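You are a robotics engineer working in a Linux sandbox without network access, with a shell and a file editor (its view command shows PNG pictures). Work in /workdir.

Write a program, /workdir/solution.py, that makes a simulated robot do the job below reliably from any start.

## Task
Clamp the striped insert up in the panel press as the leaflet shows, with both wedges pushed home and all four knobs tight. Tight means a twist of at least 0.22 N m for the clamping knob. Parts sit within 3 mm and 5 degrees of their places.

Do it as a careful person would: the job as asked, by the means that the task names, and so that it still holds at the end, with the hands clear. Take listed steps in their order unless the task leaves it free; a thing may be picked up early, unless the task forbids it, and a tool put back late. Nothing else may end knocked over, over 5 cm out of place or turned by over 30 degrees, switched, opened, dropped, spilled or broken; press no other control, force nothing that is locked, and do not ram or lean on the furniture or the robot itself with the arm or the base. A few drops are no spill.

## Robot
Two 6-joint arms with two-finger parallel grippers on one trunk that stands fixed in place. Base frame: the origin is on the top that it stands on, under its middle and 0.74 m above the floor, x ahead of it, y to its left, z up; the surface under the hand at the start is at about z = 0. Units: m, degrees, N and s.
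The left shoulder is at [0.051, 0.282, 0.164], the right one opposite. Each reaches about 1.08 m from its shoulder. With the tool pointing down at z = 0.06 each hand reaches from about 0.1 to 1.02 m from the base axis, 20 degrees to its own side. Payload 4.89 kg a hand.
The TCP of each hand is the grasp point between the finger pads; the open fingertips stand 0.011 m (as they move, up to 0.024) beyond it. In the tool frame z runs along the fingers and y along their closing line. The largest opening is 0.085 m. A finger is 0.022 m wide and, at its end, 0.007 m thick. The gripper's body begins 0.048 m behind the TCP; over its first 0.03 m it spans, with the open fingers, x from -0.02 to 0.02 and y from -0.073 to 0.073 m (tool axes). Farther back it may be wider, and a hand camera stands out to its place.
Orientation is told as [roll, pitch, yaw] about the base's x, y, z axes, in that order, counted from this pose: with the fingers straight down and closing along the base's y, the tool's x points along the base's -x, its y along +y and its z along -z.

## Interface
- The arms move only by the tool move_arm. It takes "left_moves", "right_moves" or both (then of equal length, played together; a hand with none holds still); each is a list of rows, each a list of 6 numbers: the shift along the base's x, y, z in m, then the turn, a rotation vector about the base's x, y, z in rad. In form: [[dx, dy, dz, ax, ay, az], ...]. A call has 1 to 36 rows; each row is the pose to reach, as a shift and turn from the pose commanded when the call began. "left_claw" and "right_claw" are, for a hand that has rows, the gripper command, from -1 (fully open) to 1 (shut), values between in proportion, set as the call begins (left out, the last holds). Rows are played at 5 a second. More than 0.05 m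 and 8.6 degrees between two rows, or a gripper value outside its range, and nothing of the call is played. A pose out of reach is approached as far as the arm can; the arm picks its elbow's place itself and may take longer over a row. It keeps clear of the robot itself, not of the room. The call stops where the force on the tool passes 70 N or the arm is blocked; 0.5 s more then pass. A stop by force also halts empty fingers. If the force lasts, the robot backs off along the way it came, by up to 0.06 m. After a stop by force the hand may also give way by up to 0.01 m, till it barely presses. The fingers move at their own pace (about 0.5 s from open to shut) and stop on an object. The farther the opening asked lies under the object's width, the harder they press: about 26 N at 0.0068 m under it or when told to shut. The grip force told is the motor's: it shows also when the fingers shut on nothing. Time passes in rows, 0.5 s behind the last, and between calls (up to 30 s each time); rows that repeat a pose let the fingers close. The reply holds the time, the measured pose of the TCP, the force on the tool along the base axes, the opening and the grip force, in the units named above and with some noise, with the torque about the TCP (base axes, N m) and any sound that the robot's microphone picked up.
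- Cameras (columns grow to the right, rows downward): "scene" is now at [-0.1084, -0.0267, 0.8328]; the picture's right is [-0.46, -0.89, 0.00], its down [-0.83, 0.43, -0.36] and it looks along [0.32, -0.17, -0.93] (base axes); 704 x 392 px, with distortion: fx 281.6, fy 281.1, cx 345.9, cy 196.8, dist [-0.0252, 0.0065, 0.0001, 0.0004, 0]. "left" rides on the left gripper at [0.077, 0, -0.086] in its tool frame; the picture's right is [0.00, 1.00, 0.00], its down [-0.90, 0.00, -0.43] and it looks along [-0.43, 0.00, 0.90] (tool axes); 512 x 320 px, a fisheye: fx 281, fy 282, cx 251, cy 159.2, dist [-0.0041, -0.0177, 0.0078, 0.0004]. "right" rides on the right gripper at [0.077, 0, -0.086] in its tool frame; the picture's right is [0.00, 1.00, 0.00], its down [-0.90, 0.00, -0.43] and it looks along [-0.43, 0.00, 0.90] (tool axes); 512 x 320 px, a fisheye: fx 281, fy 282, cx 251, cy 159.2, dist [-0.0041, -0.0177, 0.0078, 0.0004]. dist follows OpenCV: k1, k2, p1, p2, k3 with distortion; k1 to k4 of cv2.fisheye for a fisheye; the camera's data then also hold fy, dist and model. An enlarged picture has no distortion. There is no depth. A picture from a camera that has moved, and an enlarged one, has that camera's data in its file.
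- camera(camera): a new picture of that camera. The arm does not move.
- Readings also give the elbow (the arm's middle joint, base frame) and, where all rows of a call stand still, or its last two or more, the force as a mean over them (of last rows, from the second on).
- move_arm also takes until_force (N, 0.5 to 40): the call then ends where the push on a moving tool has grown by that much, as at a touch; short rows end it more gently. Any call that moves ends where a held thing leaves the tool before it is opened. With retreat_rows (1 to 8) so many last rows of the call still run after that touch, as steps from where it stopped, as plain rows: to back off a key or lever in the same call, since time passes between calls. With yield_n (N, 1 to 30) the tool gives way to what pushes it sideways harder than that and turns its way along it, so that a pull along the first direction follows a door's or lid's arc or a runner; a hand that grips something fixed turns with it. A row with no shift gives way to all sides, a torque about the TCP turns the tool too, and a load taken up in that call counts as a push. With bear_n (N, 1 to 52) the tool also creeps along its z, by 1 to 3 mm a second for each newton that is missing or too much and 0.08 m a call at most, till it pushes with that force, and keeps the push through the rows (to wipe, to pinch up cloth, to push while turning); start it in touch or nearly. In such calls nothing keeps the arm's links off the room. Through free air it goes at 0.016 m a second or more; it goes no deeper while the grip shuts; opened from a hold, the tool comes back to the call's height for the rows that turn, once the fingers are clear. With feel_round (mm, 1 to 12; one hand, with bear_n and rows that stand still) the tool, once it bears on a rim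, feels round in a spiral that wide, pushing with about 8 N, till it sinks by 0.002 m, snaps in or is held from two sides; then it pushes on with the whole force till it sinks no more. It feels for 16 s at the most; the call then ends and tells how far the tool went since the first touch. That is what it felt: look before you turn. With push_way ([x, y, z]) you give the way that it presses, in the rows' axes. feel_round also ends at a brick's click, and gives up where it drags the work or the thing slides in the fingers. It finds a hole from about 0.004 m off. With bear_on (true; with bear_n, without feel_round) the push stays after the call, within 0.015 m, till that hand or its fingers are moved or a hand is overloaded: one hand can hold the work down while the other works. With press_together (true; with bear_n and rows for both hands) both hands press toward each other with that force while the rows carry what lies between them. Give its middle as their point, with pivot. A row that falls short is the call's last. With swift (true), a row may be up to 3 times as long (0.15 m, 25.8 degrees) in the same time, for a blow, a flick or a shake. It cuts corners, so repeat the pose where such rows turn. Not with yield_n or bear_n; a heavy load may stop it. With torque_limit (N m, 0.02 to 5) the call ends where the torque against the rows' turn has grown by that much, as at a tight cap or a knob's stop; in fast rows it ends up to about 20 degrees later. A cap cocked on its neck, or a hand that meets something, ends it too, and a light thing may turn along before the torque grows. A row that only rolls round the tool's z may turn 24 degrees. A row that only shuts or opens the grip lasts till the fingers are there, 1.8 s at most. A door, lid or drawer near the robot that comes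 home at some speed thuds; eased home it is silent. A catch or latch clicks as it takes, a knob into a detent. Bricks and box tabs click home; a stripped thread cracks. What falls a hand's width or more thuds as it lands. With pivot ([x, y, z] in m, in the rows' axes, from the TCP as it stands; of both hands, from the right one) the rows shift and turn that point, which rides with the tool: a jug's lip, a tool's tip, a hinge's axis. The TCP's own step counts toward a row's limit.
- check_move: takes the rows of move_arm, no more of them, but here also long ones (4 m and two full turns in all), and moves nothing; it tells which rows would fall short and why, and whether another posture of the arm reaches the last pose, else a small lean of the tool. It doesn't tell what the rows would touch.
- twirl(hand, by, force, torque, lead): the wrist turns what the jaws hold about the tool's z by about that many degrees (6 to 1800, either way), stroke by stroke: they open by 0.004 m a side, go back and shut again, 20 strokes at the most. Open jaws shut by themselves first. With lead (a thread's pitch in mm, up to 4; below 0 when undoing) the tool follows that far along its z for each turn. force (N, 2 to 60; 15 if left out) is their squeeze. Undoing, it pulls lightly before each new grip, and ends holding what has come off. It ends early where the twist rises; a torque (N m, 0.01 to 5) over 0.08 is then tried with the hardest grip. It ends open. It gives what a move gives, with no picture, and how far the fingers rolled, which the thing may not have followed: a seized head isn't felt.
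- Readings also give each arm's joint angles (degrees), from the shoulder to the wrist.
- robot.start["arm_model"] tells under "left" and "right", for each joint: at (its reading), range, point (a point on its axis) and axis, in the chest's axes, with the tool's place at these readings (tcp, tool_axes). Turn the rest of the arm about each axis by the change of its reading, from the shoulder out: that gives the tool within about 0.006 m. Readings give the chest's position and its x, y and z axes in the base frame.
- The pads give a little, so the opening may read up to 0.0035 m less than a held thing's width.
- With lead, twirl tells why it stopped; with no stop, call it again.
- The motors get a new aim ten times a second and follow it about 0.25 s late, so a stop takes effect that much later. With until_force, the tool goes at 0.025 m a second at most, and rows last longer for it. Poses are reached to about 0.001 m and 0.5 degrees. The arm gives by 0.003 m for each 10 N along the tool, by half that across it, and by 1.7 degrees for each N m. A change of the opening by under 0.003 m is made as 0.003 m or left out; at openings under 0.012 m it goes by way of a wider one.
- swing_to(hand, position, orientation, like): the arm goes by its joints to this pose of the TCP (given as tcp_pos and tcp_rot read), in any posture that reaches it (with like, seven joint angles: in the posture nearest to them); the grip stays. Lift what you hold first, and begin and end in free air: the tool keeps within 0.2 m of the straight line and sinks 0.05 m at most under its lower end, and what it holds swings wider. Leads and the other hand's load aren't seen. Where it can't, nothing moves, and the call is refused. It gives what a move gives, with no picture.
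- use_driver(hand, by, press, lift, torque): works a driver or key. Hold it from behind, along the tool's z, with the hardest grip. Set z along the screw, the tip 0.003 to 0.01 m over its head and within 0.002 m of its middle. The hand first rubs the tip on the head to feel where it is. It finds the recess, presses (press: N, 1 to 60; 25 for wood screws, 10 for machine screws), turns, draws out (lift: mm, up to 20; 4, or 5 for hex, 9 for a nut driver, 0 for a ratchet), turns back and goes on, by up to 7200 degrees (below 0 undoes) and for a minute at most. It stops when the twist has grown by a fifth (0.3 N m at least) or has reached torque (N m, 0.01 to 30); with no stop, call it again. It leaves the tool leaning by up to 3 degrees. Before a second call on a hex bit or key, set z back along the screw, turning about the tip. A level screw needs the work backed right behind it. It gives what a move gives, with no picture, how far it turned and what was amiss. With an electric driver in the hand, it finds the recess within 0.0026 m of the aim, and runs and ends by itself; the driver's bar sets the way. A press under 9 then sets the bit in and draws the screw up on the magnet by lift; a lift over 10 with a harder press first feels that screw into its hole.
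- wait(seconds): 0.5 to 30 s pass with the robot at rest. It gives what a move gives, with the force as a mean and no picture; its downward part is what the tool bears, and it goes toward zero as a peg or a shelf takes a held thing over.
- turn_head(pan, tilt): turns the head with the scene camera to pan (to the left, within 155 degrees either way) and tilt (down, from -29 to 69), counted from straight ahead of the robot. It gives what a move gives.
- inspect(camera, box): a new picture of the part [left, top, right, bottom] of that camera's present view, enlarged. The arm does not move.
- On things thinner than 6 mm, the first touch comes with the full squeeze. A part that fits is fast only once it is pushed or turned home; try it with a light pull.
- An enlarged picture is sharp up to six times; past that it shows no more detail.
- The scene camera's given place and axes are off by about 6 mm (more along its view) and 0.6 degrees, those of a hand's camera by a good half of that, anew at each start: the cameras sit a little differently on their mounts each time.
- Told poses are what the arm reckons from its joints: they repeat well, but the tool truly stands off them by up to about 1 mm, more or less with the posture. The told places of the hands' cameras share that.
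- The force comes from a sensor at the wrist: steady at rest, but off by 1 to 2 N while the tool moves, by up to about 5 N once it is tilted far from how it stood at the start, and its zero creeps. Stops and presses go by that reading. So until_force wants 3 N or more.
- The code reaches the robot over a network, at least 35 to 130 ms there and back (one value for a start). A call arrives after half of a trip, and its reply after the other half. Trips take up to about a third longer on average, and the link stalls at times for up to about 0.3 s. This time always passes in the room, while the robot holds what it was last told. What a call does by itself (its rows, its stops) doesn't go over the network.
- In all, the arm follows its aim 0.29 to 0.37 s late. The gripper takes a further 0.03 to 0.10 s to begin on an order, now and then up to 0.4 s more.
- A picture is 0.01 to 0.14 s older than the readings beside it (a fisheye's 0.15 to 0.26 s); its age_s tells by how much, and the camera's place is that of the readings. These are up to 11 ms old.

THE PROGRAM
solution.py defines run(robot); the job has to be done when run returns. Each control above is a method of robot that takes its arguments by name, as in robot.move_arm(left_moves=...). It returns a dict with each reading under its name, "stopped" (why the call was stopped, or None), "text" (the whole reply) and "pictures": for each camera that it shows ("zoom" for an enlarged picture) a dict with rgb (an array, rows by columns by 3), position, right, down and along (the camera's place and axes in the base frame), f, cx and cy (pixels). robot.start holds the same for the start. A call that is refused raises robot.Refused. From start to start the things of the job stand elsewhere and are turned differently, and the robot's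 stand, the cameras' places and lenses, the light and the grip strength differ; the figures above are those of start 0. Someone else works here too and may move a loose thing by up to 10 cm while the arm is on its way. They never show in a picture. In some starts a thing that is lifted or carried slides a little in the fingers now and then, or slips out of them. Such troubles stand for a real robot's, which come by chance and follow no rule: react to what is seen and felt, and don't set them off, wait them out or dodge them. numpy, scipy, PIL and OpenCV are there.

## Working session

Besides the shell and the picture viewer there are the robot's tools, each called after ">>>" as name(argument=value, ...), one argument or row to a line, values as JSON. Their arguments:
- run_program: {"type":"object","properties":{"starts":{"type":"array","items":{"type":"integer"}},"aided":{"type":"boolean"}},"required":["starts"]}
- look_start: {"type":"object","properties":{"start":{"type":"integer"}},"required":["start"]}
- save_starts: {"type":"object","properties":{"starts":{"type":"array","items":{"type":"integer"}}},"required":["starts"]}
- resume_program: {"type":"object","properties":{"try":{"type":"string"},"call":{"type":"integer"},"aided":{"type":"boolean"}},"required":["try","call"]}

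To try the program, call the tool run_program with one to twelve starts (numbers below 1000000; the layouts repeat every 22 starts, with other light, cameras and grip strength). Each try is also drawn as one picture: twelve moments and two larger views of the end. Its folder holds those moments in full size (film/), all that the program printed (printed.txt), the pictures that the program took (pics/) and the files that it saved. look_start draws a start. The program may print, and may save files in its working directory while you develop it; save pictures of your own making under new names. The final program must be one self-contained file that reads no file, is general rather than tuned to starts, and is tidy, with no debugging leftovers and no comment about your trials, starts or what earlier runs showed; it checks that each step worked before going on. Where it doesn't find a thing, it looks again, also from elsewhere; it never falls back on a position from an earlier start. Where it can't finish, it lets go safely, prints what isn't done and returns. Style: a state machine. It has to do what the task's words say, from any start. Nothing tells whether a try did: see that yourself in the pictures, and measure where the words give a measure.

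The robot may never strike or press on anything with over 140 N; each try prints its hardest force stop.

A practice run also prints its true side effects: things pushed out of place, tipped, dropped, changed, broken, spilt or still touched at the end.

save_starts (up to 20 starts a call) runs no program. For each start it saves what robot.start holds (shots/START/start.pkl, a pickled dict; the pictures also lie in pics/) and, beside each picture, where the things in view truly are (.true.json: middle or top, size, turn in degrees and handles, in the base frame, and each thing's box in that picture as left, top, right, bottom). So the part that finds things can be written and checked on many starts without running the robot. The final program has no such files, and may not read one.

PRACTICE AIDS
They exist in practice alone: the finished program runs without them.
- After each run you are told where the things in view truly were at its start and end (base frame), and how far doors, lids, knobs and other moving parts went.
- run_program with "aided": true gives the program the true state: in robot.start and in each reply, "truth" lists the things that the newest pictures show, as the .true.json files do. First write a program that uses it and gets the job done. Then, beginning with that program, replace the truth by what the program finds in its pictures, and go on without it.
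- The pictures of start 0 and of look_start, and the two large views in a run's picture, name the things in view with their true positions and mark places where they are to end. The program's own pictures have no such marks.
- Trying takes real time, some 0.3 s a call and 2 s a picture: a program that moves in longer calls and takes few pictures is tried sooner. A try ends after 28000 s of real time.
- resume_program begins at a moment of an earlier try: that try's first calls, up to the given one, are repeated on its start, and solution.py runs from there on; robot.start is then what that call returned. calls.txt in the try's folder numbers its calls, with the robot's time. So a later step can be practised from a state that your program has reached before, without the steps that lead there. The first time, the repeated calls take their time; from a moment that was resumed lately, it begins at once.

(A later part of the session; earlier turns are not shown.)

```bash
cd /workdir && cat dev/ev.py && ls runs/031_start26 | head -80 && grep -v '^ *[0-9]* *move_arm' runs/031_start26/log.txt | cut -c1-220 | head -120
```

```text
# python3 dev/ev.py RUN START [before] [after] [pattern]: the log around each trouble
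import sys,re
run,st=sys.argv[1:3]; b=int(sys.argv[3]) if len(sys.argv)>3 else 6; a=int(sys.argv[4]) if len(sys.argv)>4 else 0
pat=sys.argv[5] if len(sys.argv)>5 else ''
L=open(f'/workdir/runs/{run}_start{st}/log.txt').read().splitlines()
seen=set()
def short(l):
    l=re.sub(r'; the commanded pose.*','',l); l=re.sub(r'\s+',' ',l); l=l.replace("the force on the tool changed by as much as was asked","F").replace("{'until_force': ","{uf ").replace("'camera': ","").replace("'box': ","")
    return l[:170]
for i,l in enumerate(L):
    if re.match(r'[a-z_]+: ',l) and re.search(pat,l) and (l not in seen or pat):
        seen.add(l); print('-----',st); print('\n'.join(short(x) for x in L[max(0,i-b):i+1+a]))
calls.txt
film
film.png
log.txt
look_102.pkl
look_109.pkl
look_115.pkl
look_118.pkl
look_120.pkl
look_13.pkl
look_131.pkl
look_138.pkl
look_144.pkl
look_155.pkl
look_16.pkl
look_161.pkl
look_172.pkl
look_178.pkl
look_187.pkl
look_19.pkl
look_190.pkl
look_193.pkl
look_196.pkl
look_202.pkl
look_213.pkl
look_219.pkl
look_22.pkl
look_230.pkl
look_236.pkl
look_247.pkl
look_253.pkl
look_26.pkl
look_264.pkl
look_270.pkl
look_281.pkl
look_287.pkl
look_40.pkl
look_43.pkl
look_46.pkl
look_49.pkl
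look_53.pkl
look_60.pkl
look_63.pkl
look_66.pkl
look_69.pkl
look_73.pkl
look_76.pkl
look_79.pkl
look_85.pkl
look_89.pkl
look_91.pkl
pics
printed.txt
solution.py
state_0_survey.pkl
state_101_check.pkl
state_102_approach.pkl
state_102_tick_off.pkl
state_109_close_in.pkl
state_111_pick.pkl
state_115_carry.pkl
state_117_seat.pkl
state_122_let_go.pkl
state_124_push_up.pkl
state_130_check.pkl
state_131_approach.pkl
state_131_tick_off.pkl
state_138_close_in.pkl
state_140_pick.pkl
state_144_recover.pkl
state_146_put_aside.pkl
state_152_approach.pkl
state_155_close_in.pkl
state_157_pick.pkl
state_161_recover.pkl
state_163_put_aside.pkl
state_169_approach.pkl
state_172_close_in.pkl
state_174_pick.pkl
state_178_recover.pkl
== survey maple stave call 0 t 0 cpu 0
   # 1 l 36 [ -0.317    0.6998   0.38   160.    ]   err [ 1.1  0.1 -0.2] [0.1, 0.2] F [-0.4 -0.1  0.4] w 0.0853 g 0.0 
   # 2 r 36 [  -0.204    -0.7985    0.38   -141.7301]   err [-0.3  0.5 -0.2] [0.2, -0.1] F [ 0.6 -0.3  0.1] w 0.0853 g 0.0 
   # 3 r 4 [  -0.317    -0.6998    0.38   -160.    ]   err [0.1 0.6 0.1] [0.0, 0.0] F [ 0.4 -0.2  0. ] w 0.0853 g 0.1 
   # 5 inspect {'camera': 'scene', 'box': [110, 91, 360, 229]}
   # 6 inspect {'camera': 'scene', 'box': [110, 216, 360, 354]}
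   # 7 inspect {'camera': 'scene', 'box': [340, 91, 590, 229]}
   # 8 inspect {'camera': 'scene', 'box': [340, 216, 590, 354]}
   fit find_press d [-2.68  0.17  7.64 -0.11  0.    0.  ] sup 0.94 887
   fit find_leaflet d [-1.78  0.    0.    0.04  0.    0.  ] sup 1.0 95
   # 9 l 34 [ 0.4312  0.2555  0.38   -4.6844]   err [ 0.1 -0.2 -0.1] [0.0, 0.0] F [0.3 0.2 0.3] w 0.0853 g 0.2 
   # 10 l 2 [  0.3924   0.1922   0.38   -15.    ]   err [-0.2 -0.2 -0.2] [0.1, 0.0] F [-0.5  0.2  0.3] w 0.0853 g 0.1 
   # 12 l 12 [ 0.1994 -0.0178  0.24   -0.1132] 0.085  err [-0.1 -0.7 -0.1] [0.1, 0.0] F [0.  0.1 0.1] w 0.0853 g 0.1 
   # 13 inspect {'camera': 'left', 'box': [92, 0, 305, 203]}
   # 15 l 7 [ 0.1991 -0.1678  0.18   -0.1132] 0.085  err [-0.2 -0.7 -0.1] [0.1, 0.0] F [ 0.3 -0.1  0. ] w 0.0853 g 0.0 
   # 16 inspect {'camera': 'left', 'box': [221, 0, 463, 235]}
   # 18 l 14 [  0.1993  -0.0978   0.16   -90.1132] 0.085  err [-0.3  0.1 -0.3] [-0.2, 0.2] F [-0.5 -0.6 -0.4] w 0.0853 g 0.1 
   # 19 inspect {'camera': 'left', 'box': [97, 0, 409, 222]}
   # 21 l 13 [   0.1693   -0.0778    0.16   -170.1132] 0.085  err [ 0.1 -0.4  0. ] [0.1, -0.1] F [ 0.2 -0.2  0. ] w 0.0853 g 0.0 
   # 22 inspect {'camera': 'left', 'box': [119, 0, 422, 234]}
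   # 24 l 23 [ 0.2188 -0.0532  0.115  -8.1347] 0.085  err [ 0.3  0.3 -0.3] [0.0, -0.2] F [-0.4  0.   0. ] w 0.0853 g 0.2 
   # 25 l 14 [ 0.2294 -0.0479  0.14   79.8868] 0.085  err [-0.1 -0.5  0.2] [0.0, 0.0] F [-0.4  0.  -0.3] w 0.0853 g 0.1 
   # 26 inspect {'camera': 'left', 'box': [88, 0, 424, 240]}
   fit calibrate d [13.16 14.21 -4.48  0.2   0.    0.  ] sup 0.99 667
   fit calibrate d [-4.32 -1.36  0.   -0.16  0.    0.  ] sup 0.69 3066 [-1.03 -2.19 -5.88  0.06  0.08 -0.16]
survey: the hand's camera doesn't make out the press
== recover maple stave call 26 t 52 cpu 3
   # 28 l 2 [ 0.2293 -0.0484  0.1401 80.    ]   err [0.  0.  0.1] [0.0, 0.0] F [-0.3  0.2 -0.2] w 0.0853 g 0.1 
== survey maple stave call 28 t 55 cpu 3
   # 29 l 36 [ 0.2957  0.7871  0.38   75.1438]   err [-0.6  0.7  0. ] [-0.1, 0.2] F [-0.2  0.2  0.5] w 0.0853 g 0.0 
   # 30 l 18 [ -0.317    0.6998   0.38   160.    ]   err [-0.4 -0.2 -0.1] [-0.1, 0.0] F [-0.1  0.4  0.3] w 0.0853 g 0.0 
   # 32 inspect {'camera': 'scene', 'box': [110, 91, 360, 229]}
   # 33 inspect {'camera': 'scene', 'box': [110, 216, 360, 354]}
   # 34 inspect {'camera': 'scene', 'box': [340, 91, 590, 229]}
   # 35 inspect {'camera': 'scene', 'box': [340, 216, 590, 354]}
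   fit find_press d [ 0.06  0.24  5.74 -0.14  0.    0.  ] sup 0.94 840
   fit find_leaflet d [-1.9   0.    0.   -0.01  0.    0.  ] sup 1.0 95
   # 36 l 34 [ 0.4312  0.2555  0.38   -4.6844]   err [-0.5 -0.4 -0.1] [0.0, 0.0] F [0.3 0.2 0.1] w 0.0853 g 0.0 
   # 37 l 2 [  0.3924   0.1922   0.38   -15.    ]   err [-0.1 -0.  -0.4] [0.0, -0.1] F [-0.3  0.4  0. ] w 0.0853 g 0.1 
   # 39 l 12 [ 0.1992 -0.0178  0.24   -0.1434] 0.085  err [-0.2  0.6 -0.4] [0.1, 0.0] F [-0.1 -0.3  0. ] w 0.0853 g 0.1 
   # 40 inspect {'camera': 'left', 'box': [91, 0, 304, 203]}
   # 42 l 7 [ 0.1988 -0.1678  0.18   -0.1434] 0.085  err [ 0.2  0.6 -0.3] [0.1, 0.0] F [-0.1  0.3 -0.2] w 0.0853 g 0.1 
   # 43 inspect {'camera': 'left', 'box': [219, 0, 462, 235]}
   # 45 l 14 [  0.199   -0.0978   0.16   -90.1434] 0.085  err [-0.1 -0.1 -0.2] [-0.2, 0.1] F [-0.3 -0.2  0.1] w 0.0853 g 0.0 
   # 46 inspect {'camera': 'left', 'box': [97, 0, 408, 221]}
   # 48 l 13 [   0.1691   -0.0777    0.16   -170.1434] 0.085  err [ 0.3  0.2 -0.4] [-0.3, 0.0] F [ 0.1 -0.2 -0.1] w 0.0853 g 0.0 
   # 49 inspect {'camera': 'left', 'box': [121, 0, 423, 235]}
   # 51 l 22 [ 0.2079 -0.0584  0.115  -8.3787] 0.085  err [-0.   0.3 -0.5] [-0.2, 0.1] F [-0.2 -0.3 -0.2] w 0.0853 g 0.1 
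   # 52 l 14 [ 0.2291 -0.0478  0.14   79.8566] 0.085  err [ 0.5 -0.1 -0.2] [-0.2, 0.2] F [-0.1 -0.1 -0.1] w 0.0853 g 0.1 
   # 53 inspect {'camera': 'left', 'box': [89, 0, 425, 241]}
   fit calibrate d [13.1  14.18 -4.66  0.22  0.    0.  ] sup 1.0 665
   fit calibrate d [-3.53 -1.22  0.    0.04  0.    0.  ] sup 0.71 3093 [-1.67 -1.58 -5.73  0.06 -0.07  0.  ]
   # 54 l 36 [ 0.2955  0.7872  0.38   75.1712]   err [-0.3  0.4 -0.1] [-0.2, 0.3] F [ 0.3 -0.3 -0.1] w 0.0853 g 0.1 
   # 55 l 18 [ -0.317    0.6998   0.38   160.    ]   err [-0.2 -0.4 -0.1] [-0.2, 0.2] F [-0.1  0.4  0.4] w 0.0853 g 0.1 
   # 56 r 34 [ 0.4312 -0.2555  0.38    4.6844]   err [-0.1 -0.   0.2] [0.0, 0.1] F [-0.2 -0.4  0.2] w 0.0853 g 0.1 
   # 57 r 2 [ 0.3924 -0.1922  0.38   15.    ]   err [ 0.   0.1 -0.5] [-0.3, 0.0] F [ 0.4 -0.2  0.4] w 0.0853 g 0.1 
   # 59 r 9 [ 0.2088 -0.1248  0.24    0.1248] 0.085  err [0.3 0.4 0.1] [-0.2, 0.1] F [ 0.4 -0.1  0. ] w 0.0853 g 0.2 
   # 60 inspect {'camera': 'right', 'box': [197, 0, 410, 204]}
   # 62 r 7 [0.2084 0.0252 0.18   0.1248] 0.085  err [ 0.2  0.2 -0.3] [-0.1, 0.0] F [ 0.  -0.5  0.1] w 0.0853 g 0.0 
   # 63 inspect {'camera': 'right', 'box': [38, 0, 282, 235]}
   # 65 r 14 [ 0.2086 -0.0448  0.16   90.1248] 0.085  err [0.  0.1 0.1] [0.1, -0.1] F [0.2 0.3 0.1] w 0.0853 g 0.0 
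   # 66 inspect {'camera': 'right', 'box': [93, 0, 406, 221]}
   # 68 r 13 [  0.1786  -0.0649   0.16   170.1248] 0.085  err [-0.3 -0.3 -0.1] [0.0, 0.0] F [0.3 0.3 0. ] w 0.0853 g 0.1 
   # 69 inspect {'camera': 'right', 'box': [78, 0, 382, 235]}
   # 71 r 22 [ 0.2175 -0.0842  0.115   8.3601] 0.085  err [ 0.  -0.   0.3] [0.2, 0.0] F [-0.5  0.2  0.3] w 0.0853 g 0.1 
   # 72 r 14 [  0.2387  -0.0947   0.14   -79.8752] 0.085  err [-0.3 -0.4 -0.2] [-0.1, 0.2] F [0.3 0.2 0.1] w 0.0853 g 0.2 
   # 73 inspect {'camera': 'right', 'box': [77, 0, 416, 242]}
   fit calibrate d [-8.94 -7.26  2.08 -0.13  0.    0.  ] sup 0.99 658
   fit calibrate d [ 4.53  1.89  0.   -0.08  0.    0.  ] sup 0.96 3404 [4.69 2.23 2.93 0.2  0.45 0.13]
   fit find_leaflet d [-1.9   0.    0.   -0.01  0.    0.  ] sup 1.0 95
   # 75 r 13 [ 0.3642 -0.0704  0.24    0.    ] 0.085  err [-0.   0.1 -0.3] [-0.2, -0.1] F [-0.3  0.2  0. ] w 0.0853 g 0.1 
   # 76 inspect {'camera': 'right', 'box': [87, 68, 416, 148]}
== approach maple stave call 76 t 170 cpu 30
   # 78 r 15 [ 0.4199 -0.4009  0.1124 36.7265] 0.048  err [ 0.  -0.4  0.3] [0.0, 0.1] F [0.5 0.7 0.1] w 0.0479 g 0.1 
   # 79 inspect {'camera': 'right', 'box': [101, 0, 399, 269]}
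== close_in maple stave call 79 t 175 cpu 30
   # 81 r 7 [ 0.4189 -0.4002  0.0574 36.7433] 0.048  err [-0.7  0.2  0.3] [0.0, 0.1] F [-0.1  0.1  1.1] w 0.0479 g 0.0 
== pick maple stave call 81 t 178 cpu 30
   # 82 r 8 [ 0.4189 -0.4002  0.0274 36.7433]  {'until_force': 6.0} err [-0.1  0.2  0. ] [0.0, 0.1] F [0.1 0.1 0.7] w 0.0479 g 0.0 
   # 83 r 1 [ 0.4189 -0.4002  0.0274 36.7433] 0.0  err [-0.2  0.1 -0.1] [0.0, 0.1] F [-0.2  0.2  0.5] w 0.0338 g 36.7 
   # 84 r 4 [ 0.4189 -0.4002  0.0474 36.7433]   err [-0.1 -0.1  0. ] [0.0, 0.1] F [ 0.   0.4 -0.9] w 0.0338 g 36.4 
   # 85 inspect {'camera': 'right', 'box': [137, 0, 365, 250]}
   fit fit_held d [ 0.24  0.1  -0.37  0.04  0.22  0.  ] sup 1.0 55
   fit fit_held d [-0.18  0.14  0.04  0.09 -0.28  0.  ] sup 1.0 55
   fit fit_held d [ 0.15  0.06 -0.83 -0.01  0.65  0.  ] sup 1.0 55
   fit fit_held d [-0.13  0.16  0.27  0.11 -0.51  0.  ] sup 1.0 55
== carry maple stave call 85 t 182 cpu 30
   # 87 r 36 [ 0.27   -0.1236  0.1241 82.8559]   err [-0.5  0.   0.2] [0.0, -0.3] F [ 0.4  0.2 -0.3] w 0.0338 g 36.7 
   # 88 r 9 [ 0.2473 -0.0815  0.0777 89.8838]   err [-0.3 -0.1 -0.1] [-0.2, -0.1] F [ 0.1 -0.2  0.1] w 0.0338 g 36.8 
== seat maple stave call 88 t 193 cpu 30
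   # 89 inspect {'camera': 'right', 'box': [143, 0, 360, 250]}
   fit fit_held d [ 0.14 -0.07 -0.41  0.01 -0.05  0.  ] sup 1.0 55
   fit fit_held d [-0.15 -0.05 -0.09  0.03 -0.42  0.  ] sup 1.0 55
   fit fit_held d [-0.15 -0.03 -0.09  0.04 -0.42  0.  ] sup 0.87 55
   fit fit_held d [ 0.1  -0.08 -0.68  0.    0.17  0.  ] sup 1.0 56
   fit fit_held d [-0.12 -0.07  0.29  0.01 -0.84  0.  ] sup 1.0 55
   fit fit_held d [-0.13 -0.06  0.39  0.02 -0.93  0.  ] sup 1.0 55
   fit press_in d [0.06 0.04 0.   0.   0.   0.  ] sup 0.97 86
   # 90 r 3 [ 0.2473 -0.0817  0.0721 89.872 ]   err [-0.3  0.3  0.4] [-0.2, -0.1] F [0.2 0.2 0.1] w 0.0338 g 37.1 
   # 91 inspect {'camera': 'right', 'box': [155, 0, 348, 249]}
   fit fit_held d [ 0.1   0.06 -0.17  0.04  0.06  0.  ] sup 1.0 55
   fit fit_held d [-0.15  0.1   0.09  0.08 -0.27  0.  ] sup 0.89 55
   fit fit_held d [-0.05  0.09 -0.01  0.07 -0.15  0.  ] sup 0.8 55
   fit fit_held d [ 0.07  0.05 -0.38  0.03  0.24  0.  ] sup 1.0 55
   fit fit_held d [-0.14  0.1   0.62  0.08 -0.81  0.  ] sup 1.0 55
   fit fit_held d [-0.15  0.11  0.71  0.09 -0.9   0.  ] sup 1.0 55
   fit press_in d [0.02 0.19 0.   0.01 0.   0.  ] sup 0.91 80
   # 92 r 3 [ 0.2473 -0.0816  0.0703 89.8395]   err [-0.3 -0.1 -0.2] [-0.2, -0.1] F [ 0.1  0.3 -0.1] w 0.0338 g 36.5 
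   # 93 r 7 [ 0.2476 -0.0814  0.0503 89.8395]  {'until_force': 6.0} err [-0.  -0.2  1. ] [-0.1, 0.0] F [-1.7 -1.1  6.3] w 0.0338 g 37.1 
== let_go maple stave call 93 t 199 cpu 31
   # 94 r 1 [ 0.2476 -0.0814  0.0503 89.8395] 0.0393  err [-0.  -0.2  1. ] [-0.1, -0.1] F [0.2 0.7 0.3] w 0.0389 g 0.0 
   # 95 r 7 [ 0.2476 -0.0814  0.115  89.8395]   err [-0.1 -0.1  0.2] [-0.1, -0.1] F [ 0.   0.3 -0.2] w 0.0389 g 0.2 
== push_up maple stave call 95 t 202 cpu 31
   # 97 r 7 [ 0.2122 -0.0702  0.0717 89.9223] 0.0  err [-0.2  0.4 -0.3] [-0.1, -0.1] F [-0.1  0.1  0.6] w 0.0 g 29.6 
   # 98 r 5 [ 0.2122 -0.0702  0.0517 89.9223]  {'until_force': 6.0} err [ 0.1  0.7 -0.1] [-0.1, -0.1] F [0.2 0.3 0.7] w 0.0 g 29.8 
   # 99 r 9 [ 0.2387 -0.0702  0.0517 89.9223]  {'until_force': 15.0} err [-2.2  0.2  0.8] [0.1, -0.1] F [-7.3 -0.1  1.9] w 0.0 g 29.4 
   # 100 r 1 [ 0.2307 -0.0702  0.0517 89.9223]   err [-0.1  0.4 -0.3] [-0.2, -0.1] F [0.5 0.3 0. ] w 0.0 g 29.6 
   # 101 r 7 [ 0.2307 -0.0702  0.115  89.9223]   err [-0.   0.1  0.3] [-0.1, -0.1] F [-0.3  0.  -0.6] w 0.0 g 29.9 
== check maple stave call 101 t 212 cpu 31
   # 102 inspect {'camera': 'right', 'box': [130, 0, 255, 270]}
```

```bash
cd /workdir && cat src/0_head.py src/3_vision.py
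```

```text
"""Load the panel press as its leaflet shows and clamp it up."""
import copy
import itertools
import math
from dataclasses import dataclass, field

import cv2
import numpy as np
from scipy import ndimage
from scipy.spatial.distance import cdist
from scipy.spatial.transform import Rotation

HANDS = ("left", "right")


class Trouble(Exception):
    """A step did not go as it should."""


def wrap(angle, period=360.0):
    return (angle + period / 2) % period - period / 2


def turn_z(yaw):
    c, s = math.cos(math.radians(yaw)), math.sin(math.radians(yaw))
    return np.array([[c, -s, 0.0], [s, c, 0.0], [0.0, 0.0, 1.0]])


def to_world(frame, points):
    """Points of a level frame (x, y, yaw), 2-D or 3-D, in the base frame."""
    points = np.asarray(points, float)
    n = points.shape[-1]
    return points @ turn_z(frame[2])[:n, :n].T + np.array([frame[0], frame[1], 0.0])[:n]


def to_local(frame, points):
    points = np.asarray(points, float)
    n = points.shape[-1]
    return (points - np.array([frame[0], frame[1], 0.0])[:n]) @ turn_z(frame[2])[:n, :n]


def compose(frame, inner):
    """A level frame that is given within another one, in the base frame."""
    return np.array([*to_world(frame, inner[:2]), frame[2] + inner[2]])


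def relative(frame, other):
    """A level frame as seen from another one."""
    return np.array([*to_local(frame, other[:2]), wrap(other[2] - frame[2])])


def inverse(frame):
    return relative(frame, np.zeros(3))


def level(pose):
    """The level frame of a pose (x, y, z, yaw)."""
    return np.array([pose[0], pose[1], pose[3]])


def pose_at(frame, z):
    return np.array([frame[0], frame[1], z, frame[2]])


def posed(state, points):
    """Points of a body at x, y, z, yaw, pitch and roll."""
    turn = Rotation.from_euler("ZYX", state[3:6], degrees=True).as_matrix()
    return points @ turn.T + state[:3]


# ---------------------------------------------------------------- pictures

class View:
    """An enlarged picture. mount (shift in m, turn in degrees) corrects the camera's told place."""

    def __init__(self, picture, mount=np.zeros(6), cover=()):
        self.rgb = np.asarray(picture["rgb"], np.float32)
        self.told_eye = np.array(picture["position"], float)
        self.told_axes = np.array([picture[name] for name in ("right", "down", "along")], float)
        self.focus = picture["f"]
        self.middle = np.array([picture["cx"], picture["cy"]], float)
        self.size = np.array(self.rgb.shape[1::-1])
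        self.mount = np.array(mount, float)
        self.cover = list(cover)
        self.logs = np.log(cv2.GaussianBlur(self.rgb, (0, 0), 0.7) + 20)

    @property
    def eye(self):
        return self.told_eye + self.mount[:3] @ self.told_axes

    def within(self, frame, z=0.0, cover=()):
        """The same view told in a level frame at this height, with more things that cover."""
        view = copy.copy(self)
        view.told_eye = to_local(frame, self.told_eye) - [0, 0, z]
        view.told_axes = self.told_axes @ turn_z(frame[2])
        view.cover = [prism.placed(inverse(frame), -z) for prism in (*self.cover, *cover)]
        return view

    def project(self, points, mount=None):
        mount = self.mount if mount is None else mount
        local = (points - self.told_eye) @ self.told_axes.T - mount[:3]
        local = local @ Rotation.from_rotvec(mount[3:], degrees=True).as_matrix().T
        return self.middle + self.focus * local[..., :2] / np.maximum(local[..., 2:], 1e-3)

    def shows(self, points, cover=(), border=4):
        pixels = self.project(points)
        seen = ((pixels > border) & (pixels < self.size - 1 - border)).all(-1)
        for prism in (*self.cover, *cover):
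            seen[seen] = ~prism.hides(self.eye, points[seen])
        return seen

    def sample(self, image, pixels):
        pixels = np.clip(pixels, -9, 2000).astype(np.float32)
        return cv2.remap(image, pixels[..., 0], pixels[..., 1], cv2.INTER_LINEAR,
                         borderMode=cv2.BORDER_REPLICATE)


class EdgeProbe:
    """Colour steps across a model's edges in one view, and how they move with the unknowns."""

    def __init__(self, view, edges, state, spread, cover, least_reach):
        turn = Rotation.from_euler("ZYX", state[3:6], degrees=True).as_matrix()
        points, eye = posed(state, edges.points), (view.eye - state[:3]) @ turn
        sight = (eye - edges.points) / np.linalg.norm(eye - edges.points, axis=1)[:, None]
        face_shows = (sight[:, 2] > 0) != edges.lower
        side_shows = ((sight * edges.normals).sum(1) > 0.012) & edges.solid
        keep = view.shows(points, cover) & (face_shows | side_shows)
        if edges.screen:
            keep &= ~edges.screen.hides(eye, edges.points, -0.0007)
        model, normals = edges.points[keep], edges.normals[keep] @ turn.T
        self.count, self.crease = len(model), (face_shows & side_shows)[keep]
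        self.end = np.rint(0.55 * edges.normals[keep, 0])
        if not self.count:
            return
        pixels = view.project(points[keep], state[6:])
        tangent = view.project(points[keep] + 1e-4 * np.cross(turn[:, 2], normals), state[6:]) - pixels
        tangent /= np.linalg.norm(tangent, axis=1)[:, None]
        across = tangent[:, ::-1] * [-1, 1] * np.copysign(1.0, sight[keep, 2:])
        self.rates = np.zeros((self.count, 12))
        for k in np.flatnonzero(spread):
            moved = state + 1e-5 * np.eye(12)[k]
            self.rates[:, k] = ((view.project(posed(moved, model), moved[6:]) - pixels) * across).sum(1) / 1e-5
        reach = min(90.0, least_reach + 1.5 * np.linalg.norm(self.rates * spread, axis=1).max())
        self.half = math.ceil(2 * reach)
        offsets = np.arange(-self.half, self.half + 1) / 2
        line = pixels[:, None] + offsets[:, None] * across[:, None]
        profile = sum(view.sample(view.logs, line + t * tangent[:, None]) for t in (-1.5, 0, 1.5)) / 3
        self.steps = np.linalg.norm(ndimage.gaussian_filter1d(profile, 1.6, axis=1, order=1), axis=2) * 2
        self.fitting = 1.0
        if edges.plain:
            within = view.project(points[keep] - 0.003 * normals, state[6:])
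            colour = np.median(view.sample(view.logs, within[None])[0], axis=0)
            off = view.sample(view.logs, line - 2.5 * across[:, None]) - colour
            light = off.mean(2)
            self.fitting = 1 / (1 + ((off - light[..., None]) ** 2).sum(2) / 0.09 ** 2 + (light / 0.8) ** 2)

    def merit(self, changes, blur):
        """How well each of these changes of the unknowns lays the edges on steps."""
        steps = ndimage.gaussian_filter1d(np.minimum(self.steps, 0.08) * self.fitting, max(2 * blur, 0.5), axis=1)
        index = np.clip(np.rint(2 * changes @ self.rates.T).astype(int) + self.half, 0, 2 * self.half)
        return steps[np.arange(self.count), index].sum(1)

    def nearest(self):
        """Offset to the step that goes with each point, and whether there is one."""
        steps = self.steps * np.sqrt(self.fitting)
        offsets = np.arange(1 - self.half, self.half) / 2
        peaks = (steps[:, 1:-1] >= steps[:, :-2]) & (steps[:, 1:-1] > steps[:, 2:])
        best = (peaks * steps[:, 1:-1] / (1 + (offsets / 1.5) ** 2)).argmax(1)
        a, b, c = (steps[np.arange(self.count), best + k] for k in range(3))
        found = (b > 0.018) & (b >= a) & (b > c) & (~self.crease | (abs(offsets[best]) < 1.2))
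        return offsets[best] + 0.25 * (a - c) / np.minimum(a - 2 * b + c, -1e-6) * found, found


@dataclass
class Fit:
    """support is the share of the count edge points in sight that were met; ends is that of the worse end."""
    state: np.ndarray
    mount: np.ndarray
    support: float
    ends: float
    count: int

    @property
    def frame(self):
        return self.state[[0, 1, 3]]

    def holds(self, support=0.6, count=30):
        return self.support >= support and self.count >= count

    def part(self, kind):
        """The part that was fitted; its score tells how much of it is there."""
        in_sight = min(1.0, 3.5 * self.count / len(kind.edges.points))
        score = (0.7 * self.support + 0.3 * self.ends) * in_sight
        return Part(kind, self.frame, self.state[2], score, tuple(self.state[4:]))


def fit_edges(views, edges, state, spread, cover=(), mount_spread=np.zeros(6), search=True):
    """Lay a model's edges on the pictures: a random search within the spread, then least squares."""
    spread = np.r_[spread, mount_spread].astype(float)
    first = np.r_[state, views[0].mount].astype(float)
    state, free = first.copy(), spread > 0
    chance = np.random.default_rng(0)

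    def probes(share, least_reach):
        made = (EdgeProbe(view, edges, state, spread * share, cover, least_reach) for view in views)
        return [probe for probe in made if probe.count]

    for share in (1.0, 0.6, 0.35, 0.2, 0.1) if search else ():
        changes = chance.normal(size=(2500, 12)) * spread * share
        changes[0] = 0
        found = probes(share, 4)
        if found:
            blur = np.median(np.linalg.norm(found[0].rates * spread * share, axis=1)) / 4
            state = state + changes[sum(probe.merit(changes, blur) for probe in found).argmax()]
    support, ends, count = 0.0, 0.0, 0
    for scale in (2.0, 1.5, 1.0, 0.7, 0.7):
        found = probes(1e-3, 2.5 + scale)
        if not found:
            break
        rates = np.vstack([probe.rates for probe in found])[:, free] * spread[free]
        offsets, valid = (np.concatenate(x) for x in zip(*(probe.nearest() for probe in found)))
        change, strayed = np.zeros(free.sum()), (state - first)[free] / spread[free]
        for _ in range(4):
            weights = 0.5 * valid / (1 + ((offsets - rates @ change) / scale) ** 2) ** 2
            change = np.linalg.solve((rates.T * weights) @ rates + np.eye(len(change)),
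                                     rates.T @ (weights * offsets) - strayed)
        state[free] += change * spread[free]
        met = valid & (abs(offsets - rates @ change) < 1.3)
        counted = met | ~np.concatenate([probe.crease for probe in found])
        end = np.concatenate([probe.end for probe in found]) * counted
        count = int(counted.sum())
        support = met.sum() / max(count, 1)
        ends = min((met[end == way].mean() for way in (1, -1) if (end == way).sum() > 2), default=0.5)
    return Fit(state[:6], state[6:], support, ends, count)


class Plan:
    """The bench from above, put together from views, on a grid that runs along the base's x and y."""

    def __init__(self, views, low, high, cell, z=0.013, cover=()):
        self.low, self.cell = np.array(low, float), cell
        axes = [np.arange(a, b, cell) for a, b in zip(low, high)]
        self.xy = np.stack(np.meshgrid(*axes, indexing="ij"), -1)
        points = np.insert(self.xy, 2, z, axis=2)
        shape = self.xy.shape[:2]
        self.rgb, self.bench = np.ones((*shape, 3), np.float32), np.ones((*shape, 3), np.float32)
        best = np.zeros(shape)
        for view in views:
            pixels = view.project(points)
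            seen = view.shows(points.reshape(-1, 3), cover, border=2).reshape(shape)
            if seen.sum() < 200:
                continue
            rgb = view.sample(cv2.GaussianBlur(view.rgb, (0, 0), 0.7), pixels) + 4
            depth = np.minimum(pixels, view.size - pixels).min(-1) * seen
            take = depth > best
            self.rgb[take], self.bench[take], best[take] = rgb[take], self.bench_colour(rgb[seen]), depth[take]
        self.known = best > 0

    @staticmethod
    def bench_colour(colours):
        """The commonest grey that is neither white nor black."""
        grey = colours[(colours.max(1) < 1.3 * colours.min(1)) & (colours[:, 1] > 45) & (colours[:, 1] < 235)]
        if len(grey) < 50:
            return np.median(colours, axis=0)
        shade = np.percentile(grey[:, 1], 25)
        return np.median(grey[abs(np.log(grey[:, 1] / shade)) < 0.25], axis=0)

    @staticmethod
    def tints(rgb):
        logs = np.log(rgb)
        return np.stack([logs[..., 0] - logs[..., 1], logs[..., 1] - logs[..., 2], logs[..., 1]], -1)

    @property
    def tint(self):
        return self.tints(self.rgb) - self.tints(self.bench)

    @property
    def white(self):
        tint = self.tint
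        return ((tint[..., 2] > 0.25) & (abs(tint[..., :2]).max(-1) < 0.17) & self.known).astype(np.float32)

    def match(self, values, layers, yaws):
        """The best score and level frame of a pattern that is painted in layers (outline, value)."""
        half = math.ceil(np.linalg.norm(layers[0][0], axis=1).max() / self.cell)
        best = (-np.inf, None)
        for yaw in yaws:
            pattern = np.zeros((2 * half + 1, 2 * half + 1), np.float32)
            for outline, value in layers:
                corners = to_world((0, 0, yaw), outline)[:, ::-1] / self.cell + half
                cv2.fillPoly(pattern, [np.rint(corners * 16).astype(np.int32)], value, shift=4)
            pattern[pattern != 0] -= pattern[pattern != 0].mean()
            score = cv2.filter2D(values, -1, 2 * pattern / abs(pattern).sum(), borderType=cv2.BORDER_CONSTANT)
            cell = np.unravel_index(score.argmax(), score.shape)
            if score[cell] > best[0]:
                best = (score[cell], np.array([*self.xy[cell], yaw]))
        return best

    def likeness(self, tint):
        """From -0.5 to 0.5: how much each cell has this tint, in any light; 0 where unseen."""
        red_green, green_blue, green = tint
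        seen, miss = self.tints(self.rgb), np.inf
        slack = np.array([0.04 + 0.17 * abs(red_green), 0.035 + 0.15 * abs(green_blue) + 0.04 * abs(red_green), 0.17])
        for light in (-0.3, -0.1, 0.12):
            gain = np.exp(np.array([green + red_green, green, green - green_blue]) + light)
            expected = self.tints(np.minimum(self.bench * gain.astype(np.float32), 259))
            miss = np.minimum(miss, (((seen - expected) / slack) ** 2).sum(-1))
        return ((1 / (1 + (miss / 5) ** 2) - 0.5) * self.known).astype(np.float32)

    def peaks(self, score, least, apart, count):
        """The cells of the highest scores, some way apart."""
        score, found = score.copy(), []
        while len(found) < count and score.max() > least:
            cell = np.unravel_index(score.argmax(), score.shape)
            found.append(cell)
            score[np.linalg.norm(self.xy - self.xy[cell], axis=-1) < apart] = -np.inf
        return found

    def rectangles(self, values, length, width, yaws):
        """For each cell: how well a rectangle there stands out from its four sides, and its yaw."""
        rows, columns = values.shape
        side = int(np.hypot(rows, columns)) | 1
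        long, wide, band = (max(1, round(v / self.cell)) | 1 for v in (length, width, 0.005))
        gap = round(0.002 / self.cell)
        best, best_yaw = np.full(values.shape, -1, np.float32), np.zeros(values.shape)
        for yaw in yaws:
            turn = cv2.getRotationMatrix2D(((columns - 1) / 2, (rows - 1) / 2), -yaw, 1)
            turn[:, 2] += (side - columns) / 2, (side - rows) / 2
            image = cv2.warpAffine(values, turn, (side, side))
            flank, end = cv2.blur(image, (band, long)), cv2.blur(image, (wide, band))
            out, ahead = (wide + band) // 2 + gap, (long + band) // 2 + gap
            flanks = [np.roll(flank, s * out, axis=1) for s in (1, -1)]
            ends = [np.roll(end, s * ahead, axis=0) for s in (1, -1)]
            inner = cv2.blur(image, (wide, long))
            score = inner - 0.5 * np.maximum(flanks[0] + flanks[1], ends[0] + ends[1])
            score = np.where(inner > 0, 0.7 * score + 0.6 * inner, -1)
            score = cv2.warpAffine(score, turn, (columns, rows), flags=cv2.WARP_INVERSE_MAP | cv2.INTER_LINEAR)
            better = score > best
            best[better], best_yaw[better] = score[better], yaw
        return best, best_yaw

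    def band_mean(self, values, inner, outer):
        half = math.ceil(outer / self.cell)
        radius = np.hypot(*np.mgrid[-half:half + 1, -half:half + 1]) * self.cell
        kernel = ((radius >= inner) & (radius <= outer)).astype(np.float32)
        return cv2.filter2D(values.astype(np.float32), -1, kernel / kernel.sum())

    def roundness(self, radius):
        """For each cell: the share of a circle round it on which the colour steps along the radius."""
        logs = cv2.GaussianBlur(np.log(self.rgb + 16), (0, 0), 0.7)
        slopes = [np.gradient(logs, axis=k) for k in (0, 1)]
        valid = ndimage.binary_erosion(self.known, iterations=2)
        total = np.zeros(self.known.shape, np.float32)
        for c, s in ring(1.0, 16):
            radial = np.linalg.norm(c * slopes[0] + s * slopes[1], axis=2)
            sideways = np.linalg.norm(c * slopes[1] - s * slopes[0], axis=2)
            step = (np.clip((radial - sideways) / 0.08, 0, 1) * valid).astype(np.float32)
            shift = np.float32([[1, 0, -s * radius / self.cell], [0, 1, -c * radius / self.cell]])
            total += cv2.warpAffine(step, shift, total.shape[::-1])
        return total / 16

    def clutter(self, radius):
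        """For each cell: how much more the grey changes within this radius than round about."""
        shade = cv2.GaussianBlur(np.log(self.rgb[..., 1] + 16), (0, 0), 0.7)
        grey = abs(self.tint[..., :2]).max(-1) < 0.15
        changes = np.clip(np.hypot(*np.gradient(shade)) / 0.05, 0, 1) ** 2 * grey
        changes *= ndimage.binary_erosion(self.known, iterations=2)
        return self.band_mean(changes, 0.0, radius) - self.band_mean(changes, radius + 0.005, radius + 0.012)


def sharpest(views, part):
    """The view that shows most of the part."""
    points = posed(part.state, part.kind.edges.points)
    return max(views, key=lambda view: view.shows(points).mean() + 1e-5 * view.focus)


def turns_of(part):
    """The states that a rough sight of the part leaves open."""
    turn = Rotation.from_euler("ZYX", part.state[3:], degrees=True)
    angles = {WEDGE: (0, 180), KNOB: (0, 20, -20)}.get(part.kind, (0,))
    spins = [Rotation.from_euler("z", angle, degrees=True) for angle in angles]
    return [np.r_[part.state[:3], (turn * spin).as_euler("ZYX", degrees=True).round(6)] for spin in spins]


def refine(views, part, cover=(), slack=0.003):
    """The part as its edges place it. One that lies level keeps its height and stays level."""
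    turn = {WASHER: 0.0, KNOB: 12.0, WEDGE: 4.0}.get(part.kind, 1.5)
    lift, tilt = (slack / 2, 8.0 if part.kind.round else 2.0) if any(part.tilt) else (0.0, 0.0)
    spread = [slack, slack, lift, turn, tilt, tilt]
    fits = [fit_edges(views, part.edges, state, spread, cover) for state in turns_of(part)]
    return max(fits, key=lambda fit: fit.support).part(part.kind)


def guess_parts(views, kind, low, high, cover, z, ease=0.0):
    """Rough places at which the bench, seen from above, looks like a part of this kind."""
    if not kind.round:
        plan = Plan(views, low, high, 0.002, z + kind.height - 0.001, cover)
        width, step = (0.015, 10) if kind is WEDGE else (kind.width, 3)
        score, yaws = plan.rectangles(plan.likeness(kind.tint), kind.length, width, np.arange(0, 180, step))
        return [Part(kind, np.array([*plan.xy[cell], yaws[cell]]), z, score[cell])
                for cell in plan.peaks(score, 0.4 - ease, 0.015, kind.count + 5)]
    plan = Plan(views, low, high, 0.001, z + kind.height, cover)
    if kind is WASHER:
        score = 0.6 * plan.roundness(0.012) + 0.4 * plan.roundness(0.00425)
    else:
        grey = (abs(plan.tint[..., :2]).max(-1) < 0.13) & plan.known
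        dull = np.clip((0.6 - plan.tint[..., 2]) / 0.4, 0, 1)
        score = plan.roundness(0.005) * plan.band_mean(grey * dull, 0.008, 0.014) ** 2
    return [Part(kind, np.array([*plan.xy[cell], 0.0]), z, score[cell])
            for cell in plan.peaks(score, 0.55 - ease, 0.02, kind.count + 2)]


def distinct(found, before=()):
    """The best of the findings that claim a spot, unless one from before has it."""
    parts = []
    for part in sorted(found, key=lambda p: -p.score):
        if not any(overlap(part, other) for other in (*before, *parts)):
            parts.append(part)
    return parts


def find_parts(views, kinds, low, high, cover, z=None):
    """The likely parts of these kinds that lie level between two corners of the bench."""
    parts = []
    for kind in kinds:
        found = []
        taken = [other.body for other in parts if other.kind is CAUL]
        height = RAIL_TOP * (kind is WASHER) if z is None else z
        for guess in guess_parts(views, kind, low, high, [*cover, *taken], height):
            part = refine([sharpest(views, guess)], guess, cover)
            if part.score > (0.35 if kind is KNOB else 0.5) and part.distance(guess.frame) < 0.015:
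                part.score = (part.score + guess.score) / 2
                found.append(part)
        parts += distinct(found, parts)
    return parts


def guess_clutter(views, low, high, cover):
    """Rough places, at any height, at which a knob may lie any way up."""
    guesses = []
    for z in (0.014, 0.028, 0.042, 0.056, 0.074):
        plans = [Plan([view], low, high, 0.001, z, cover) for view in views]
        score = np.mean([plan.clutter(KNOB.length / 2) for plan in plans], axis=0)
        guesses += [Part(KNOB, np.array([*plans[0].xy[cell], 0.0]), z - KNOB.waist, score[cell])
                    for cell in plans[0].peaks(score, 0.28, 0.025, 3)]
    return distinct(guesses)[:4]


def tumbles_of(guess):
    """The ways in which a part may lie there other than on its underside."""
    ways = {KNOB: [(0, 180), *itertools.product(range(0, 360, 30), (53, 90))],
            WEDGE: itertools.product((0, 180), (60, -60, 90))}.get(guess.kind, [(0, 90)])
    return [guess.turned(guess.frame[2] + yaw, 0.0, roll) for yaw, roll in ways]


def fit_stray(views, guesses, cover):
    """The fits, free in height and tilt, that come of these guesses at one part; best first."""
    kind = guesses[0].kind
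    turn, pitch, roll = {WASHER: (12, 20, 20), KNOB: (12, 10, 10), WEDGE: (6, 10, 8)}.get(kind, (2, 6, 7))
    fits = [fit_edges(views, guess.edges, guess.state, [0.003, 0.003, 0.006, turn, pitch, roll], cover)
            for guess in guesses]
    found = [fit.part(kind) for fit in sorted(fits, key=lambda fit: -fit.support)[:4] if fit.support > 0.35]
    found = [fit_edges(views, part.edges, state, [0.002, 0.002, 0.003, turn / 2, pitch / 2, roll], cover).part(kind)
             for part in found for state in turns_of(part)]
    return sorted((part for part in found if part.score > 0.7 + 0.08 * part.tumbled), key=lambda part: -part.score)


def find_strays(views, kind, low, high, cover, possible):
    """The parts of this kind at any height and any way up that is possible, from views that are some way apart."""
    eye, found = views[0].eye, []

    def unexplained(guess):
        beyond = (eye + 1.3 * (guess.middle - eye))[None]
        return not any(part.score > 0.85 and part.body.hides(eye, beyond, 0.003)[0] for part in found)

    def try_out(guesses):
        found.extend([part for part in fit_stray(views, guesses, cover) if possible(part)][:1])

    guesses = [guess for z in (0.0, 0.012, PLATE_TOP, 0.038, 0.058)
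               for guess in guess_parts(views[:1], kind, low, high, cover, z, ease=0.2)]
    guesses.sort(key=lambda guess: -guess.score)
    for guess in filter(unexplained, guesses[:16]):
        try_out([guess.turned(state[3], 0.0, 0.0) for state in turns_of(guess)])
    if kind is not WASHER:
        for guess in filter(unexplained, guess_clutter(views, low, high, cover) if kind is KNOB else guesses[:6]):
            try_out(tumbles_of(guess))
    return found


def end_guesses(view, load):
    """Where along the hand the load may be, by the first step of colour on the way out to its near end."""
    kind, top = load.kind, load.z + load.kind.height
    along = np.arange(-0.016, -0.125, -0.0002)
    lanes = np.array([-0.009, -0.008, 0.008, 0.009]) if kind is CAUL else np.linspace(-0.002, 0.002, 4)
    lines = np.array([[(x, load.frame[1] + y, top) for x in along] for y in lanes])
    colours = view.sample(view.logs, view.project(lines)).mean(0)
    steps = np.flatnonzero(np.linalg.norm(colours[8:] - colours[:-8], axis=1) > 0.16)
    if not len(steps):
        return []
    upper = along[steps[0] + 7]
    lower = upper + max(0.0, upper - view.eye[0]) * kind.height / (view.eye[2] - top)
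    return [end + kind.length / 2 for end in {upper, lower}]


def fit_held(view, load, slack):
    """The part in the hand, from a view told in the hand's level frame; None if it doesn't show there.

    Of fits that are about as good the one that strays least is taken. An end that was measured
    before keeps its place unless it has clearly slid, since the fence's edge may lie right behind it.
    """
    kind, state = load.kind, load.state
    turn = {WASHER: 0.0, KNOB: 8.0, WEDGE: 3.0}.get(kind, 0.7)
    if kind.round or (kind is WEDGE and abs(wrap(state[3])) > 90):
        tries = [(state, [x, 0.0006, z, turn, pitch, 0])
                 for x, z, pitch in ((0.001, 0.0003, 0.0), (slack, 0.5 * slack, 0.0), (slack, 0.5 * slack, 8.0))]
    else:
        tries = [([x, *state[1:]], [0.0002, 0.0006, z, turn, pitch, 0])
                 for z, pitch in ((0.0007, 0.7), (0.003, 3.0)) for x in (state[0], *end_guesses(view, load))]
    fits = [fit_edges([view], kind.edges, start, spread) for start, spread in tries]
    most = max(fit.support * fit.count for fit in fits)
    fit = next(fit for fit in fits if fit.support * fit.count >= (0.9 if kind.round else 0.97) * most)
    if kind.length == BAR.length and load.score > 0 and abs(fit.state[0] - state[0]) < 0.001:
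        fit.state[0] = state[0]
    return fit.part(kind) if fit.holds(0.5 if kind.round else 0.7, 20) else None


def overlap(one, other):
    """Whether two findings claim much of the same spot."""
    a, b = (np.float32(1000 * part.body.outline) for part in (one, other))
    return cv2.intersectConvexConvex(a, b)[0] > 0.3 * min(cv2.contourArea(a), cv2.contourArea(b))


def find_press(views):
    """The fit of the press, found as a white plate with the fence and the blocks on it, or None."""
    plan = Plan(views, (-0.05, -0.45), (0.7, 0.45), 0.003, FENCE_TOP - 0.005)
    layers = [(PLATE * 1.15, -1.0), (PLATE, 1.0), *((prism.outline, -3.0) for prism in PRESS_BODY[1:6])]
    x, y, yaw = plan.match(plan.white, layers, range(-180, 180, 3))[1]
    fit = fit_edges(views, PRESS_EDGES, [x, y, 0, yaw, 0, 0], [0.004, 0.004, 0.007, 1.5, 0, 0])
    return fit if fit.holds(0.55, 200) else None


def find_leaflet(views, press):
    """The level frame in the middle of the leaflet's foot, x to its back, or None."""
    plan = Plan([view.within(press) for view in views], (0.13, -0.55), (0.42, 0.55), 0.003, 0.0)
    half = LEAFLET_WIDTH / 2
    layers = [(box(-0.008, 0.06, -half - 0.06, half + 0.06), -1.0), (box(0.0, 0.06, -half, half), 1.0)]
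    score, frame = plan.match(plan.white, layers, range(-30, 31, 2))
    foot = Edges(plain=False).add(box(0.0, 0.1, -half, half), 0.0)
    foot.keep(foot.normals[:, 0] < -0.5)
    frame = compose(press, frame)
    fit = fit_edges([view.within(frame) for view in views], foot, np.zeros(6), [0.003, 0, 0, 1.0, 0, 0])
    return compose(frame, fit.frame) if score > 0.45 else None


def find_back_edge(views, press):
    """How far behind the press the bench's wooden edge runs; a wall may rise from there."""
    plan = Plan([view.within(press) for view in views], (0.26, -0.6), (0.7, 0.6), 0.003, 0.0)
    wooden_share = (plan.tint[..., :2].sum(-1) > 0.3).mean(1)
    return plan.xy[wooden_share.argmax() if wooden_share.max() > 0.3 else -1, 0, 0]
```

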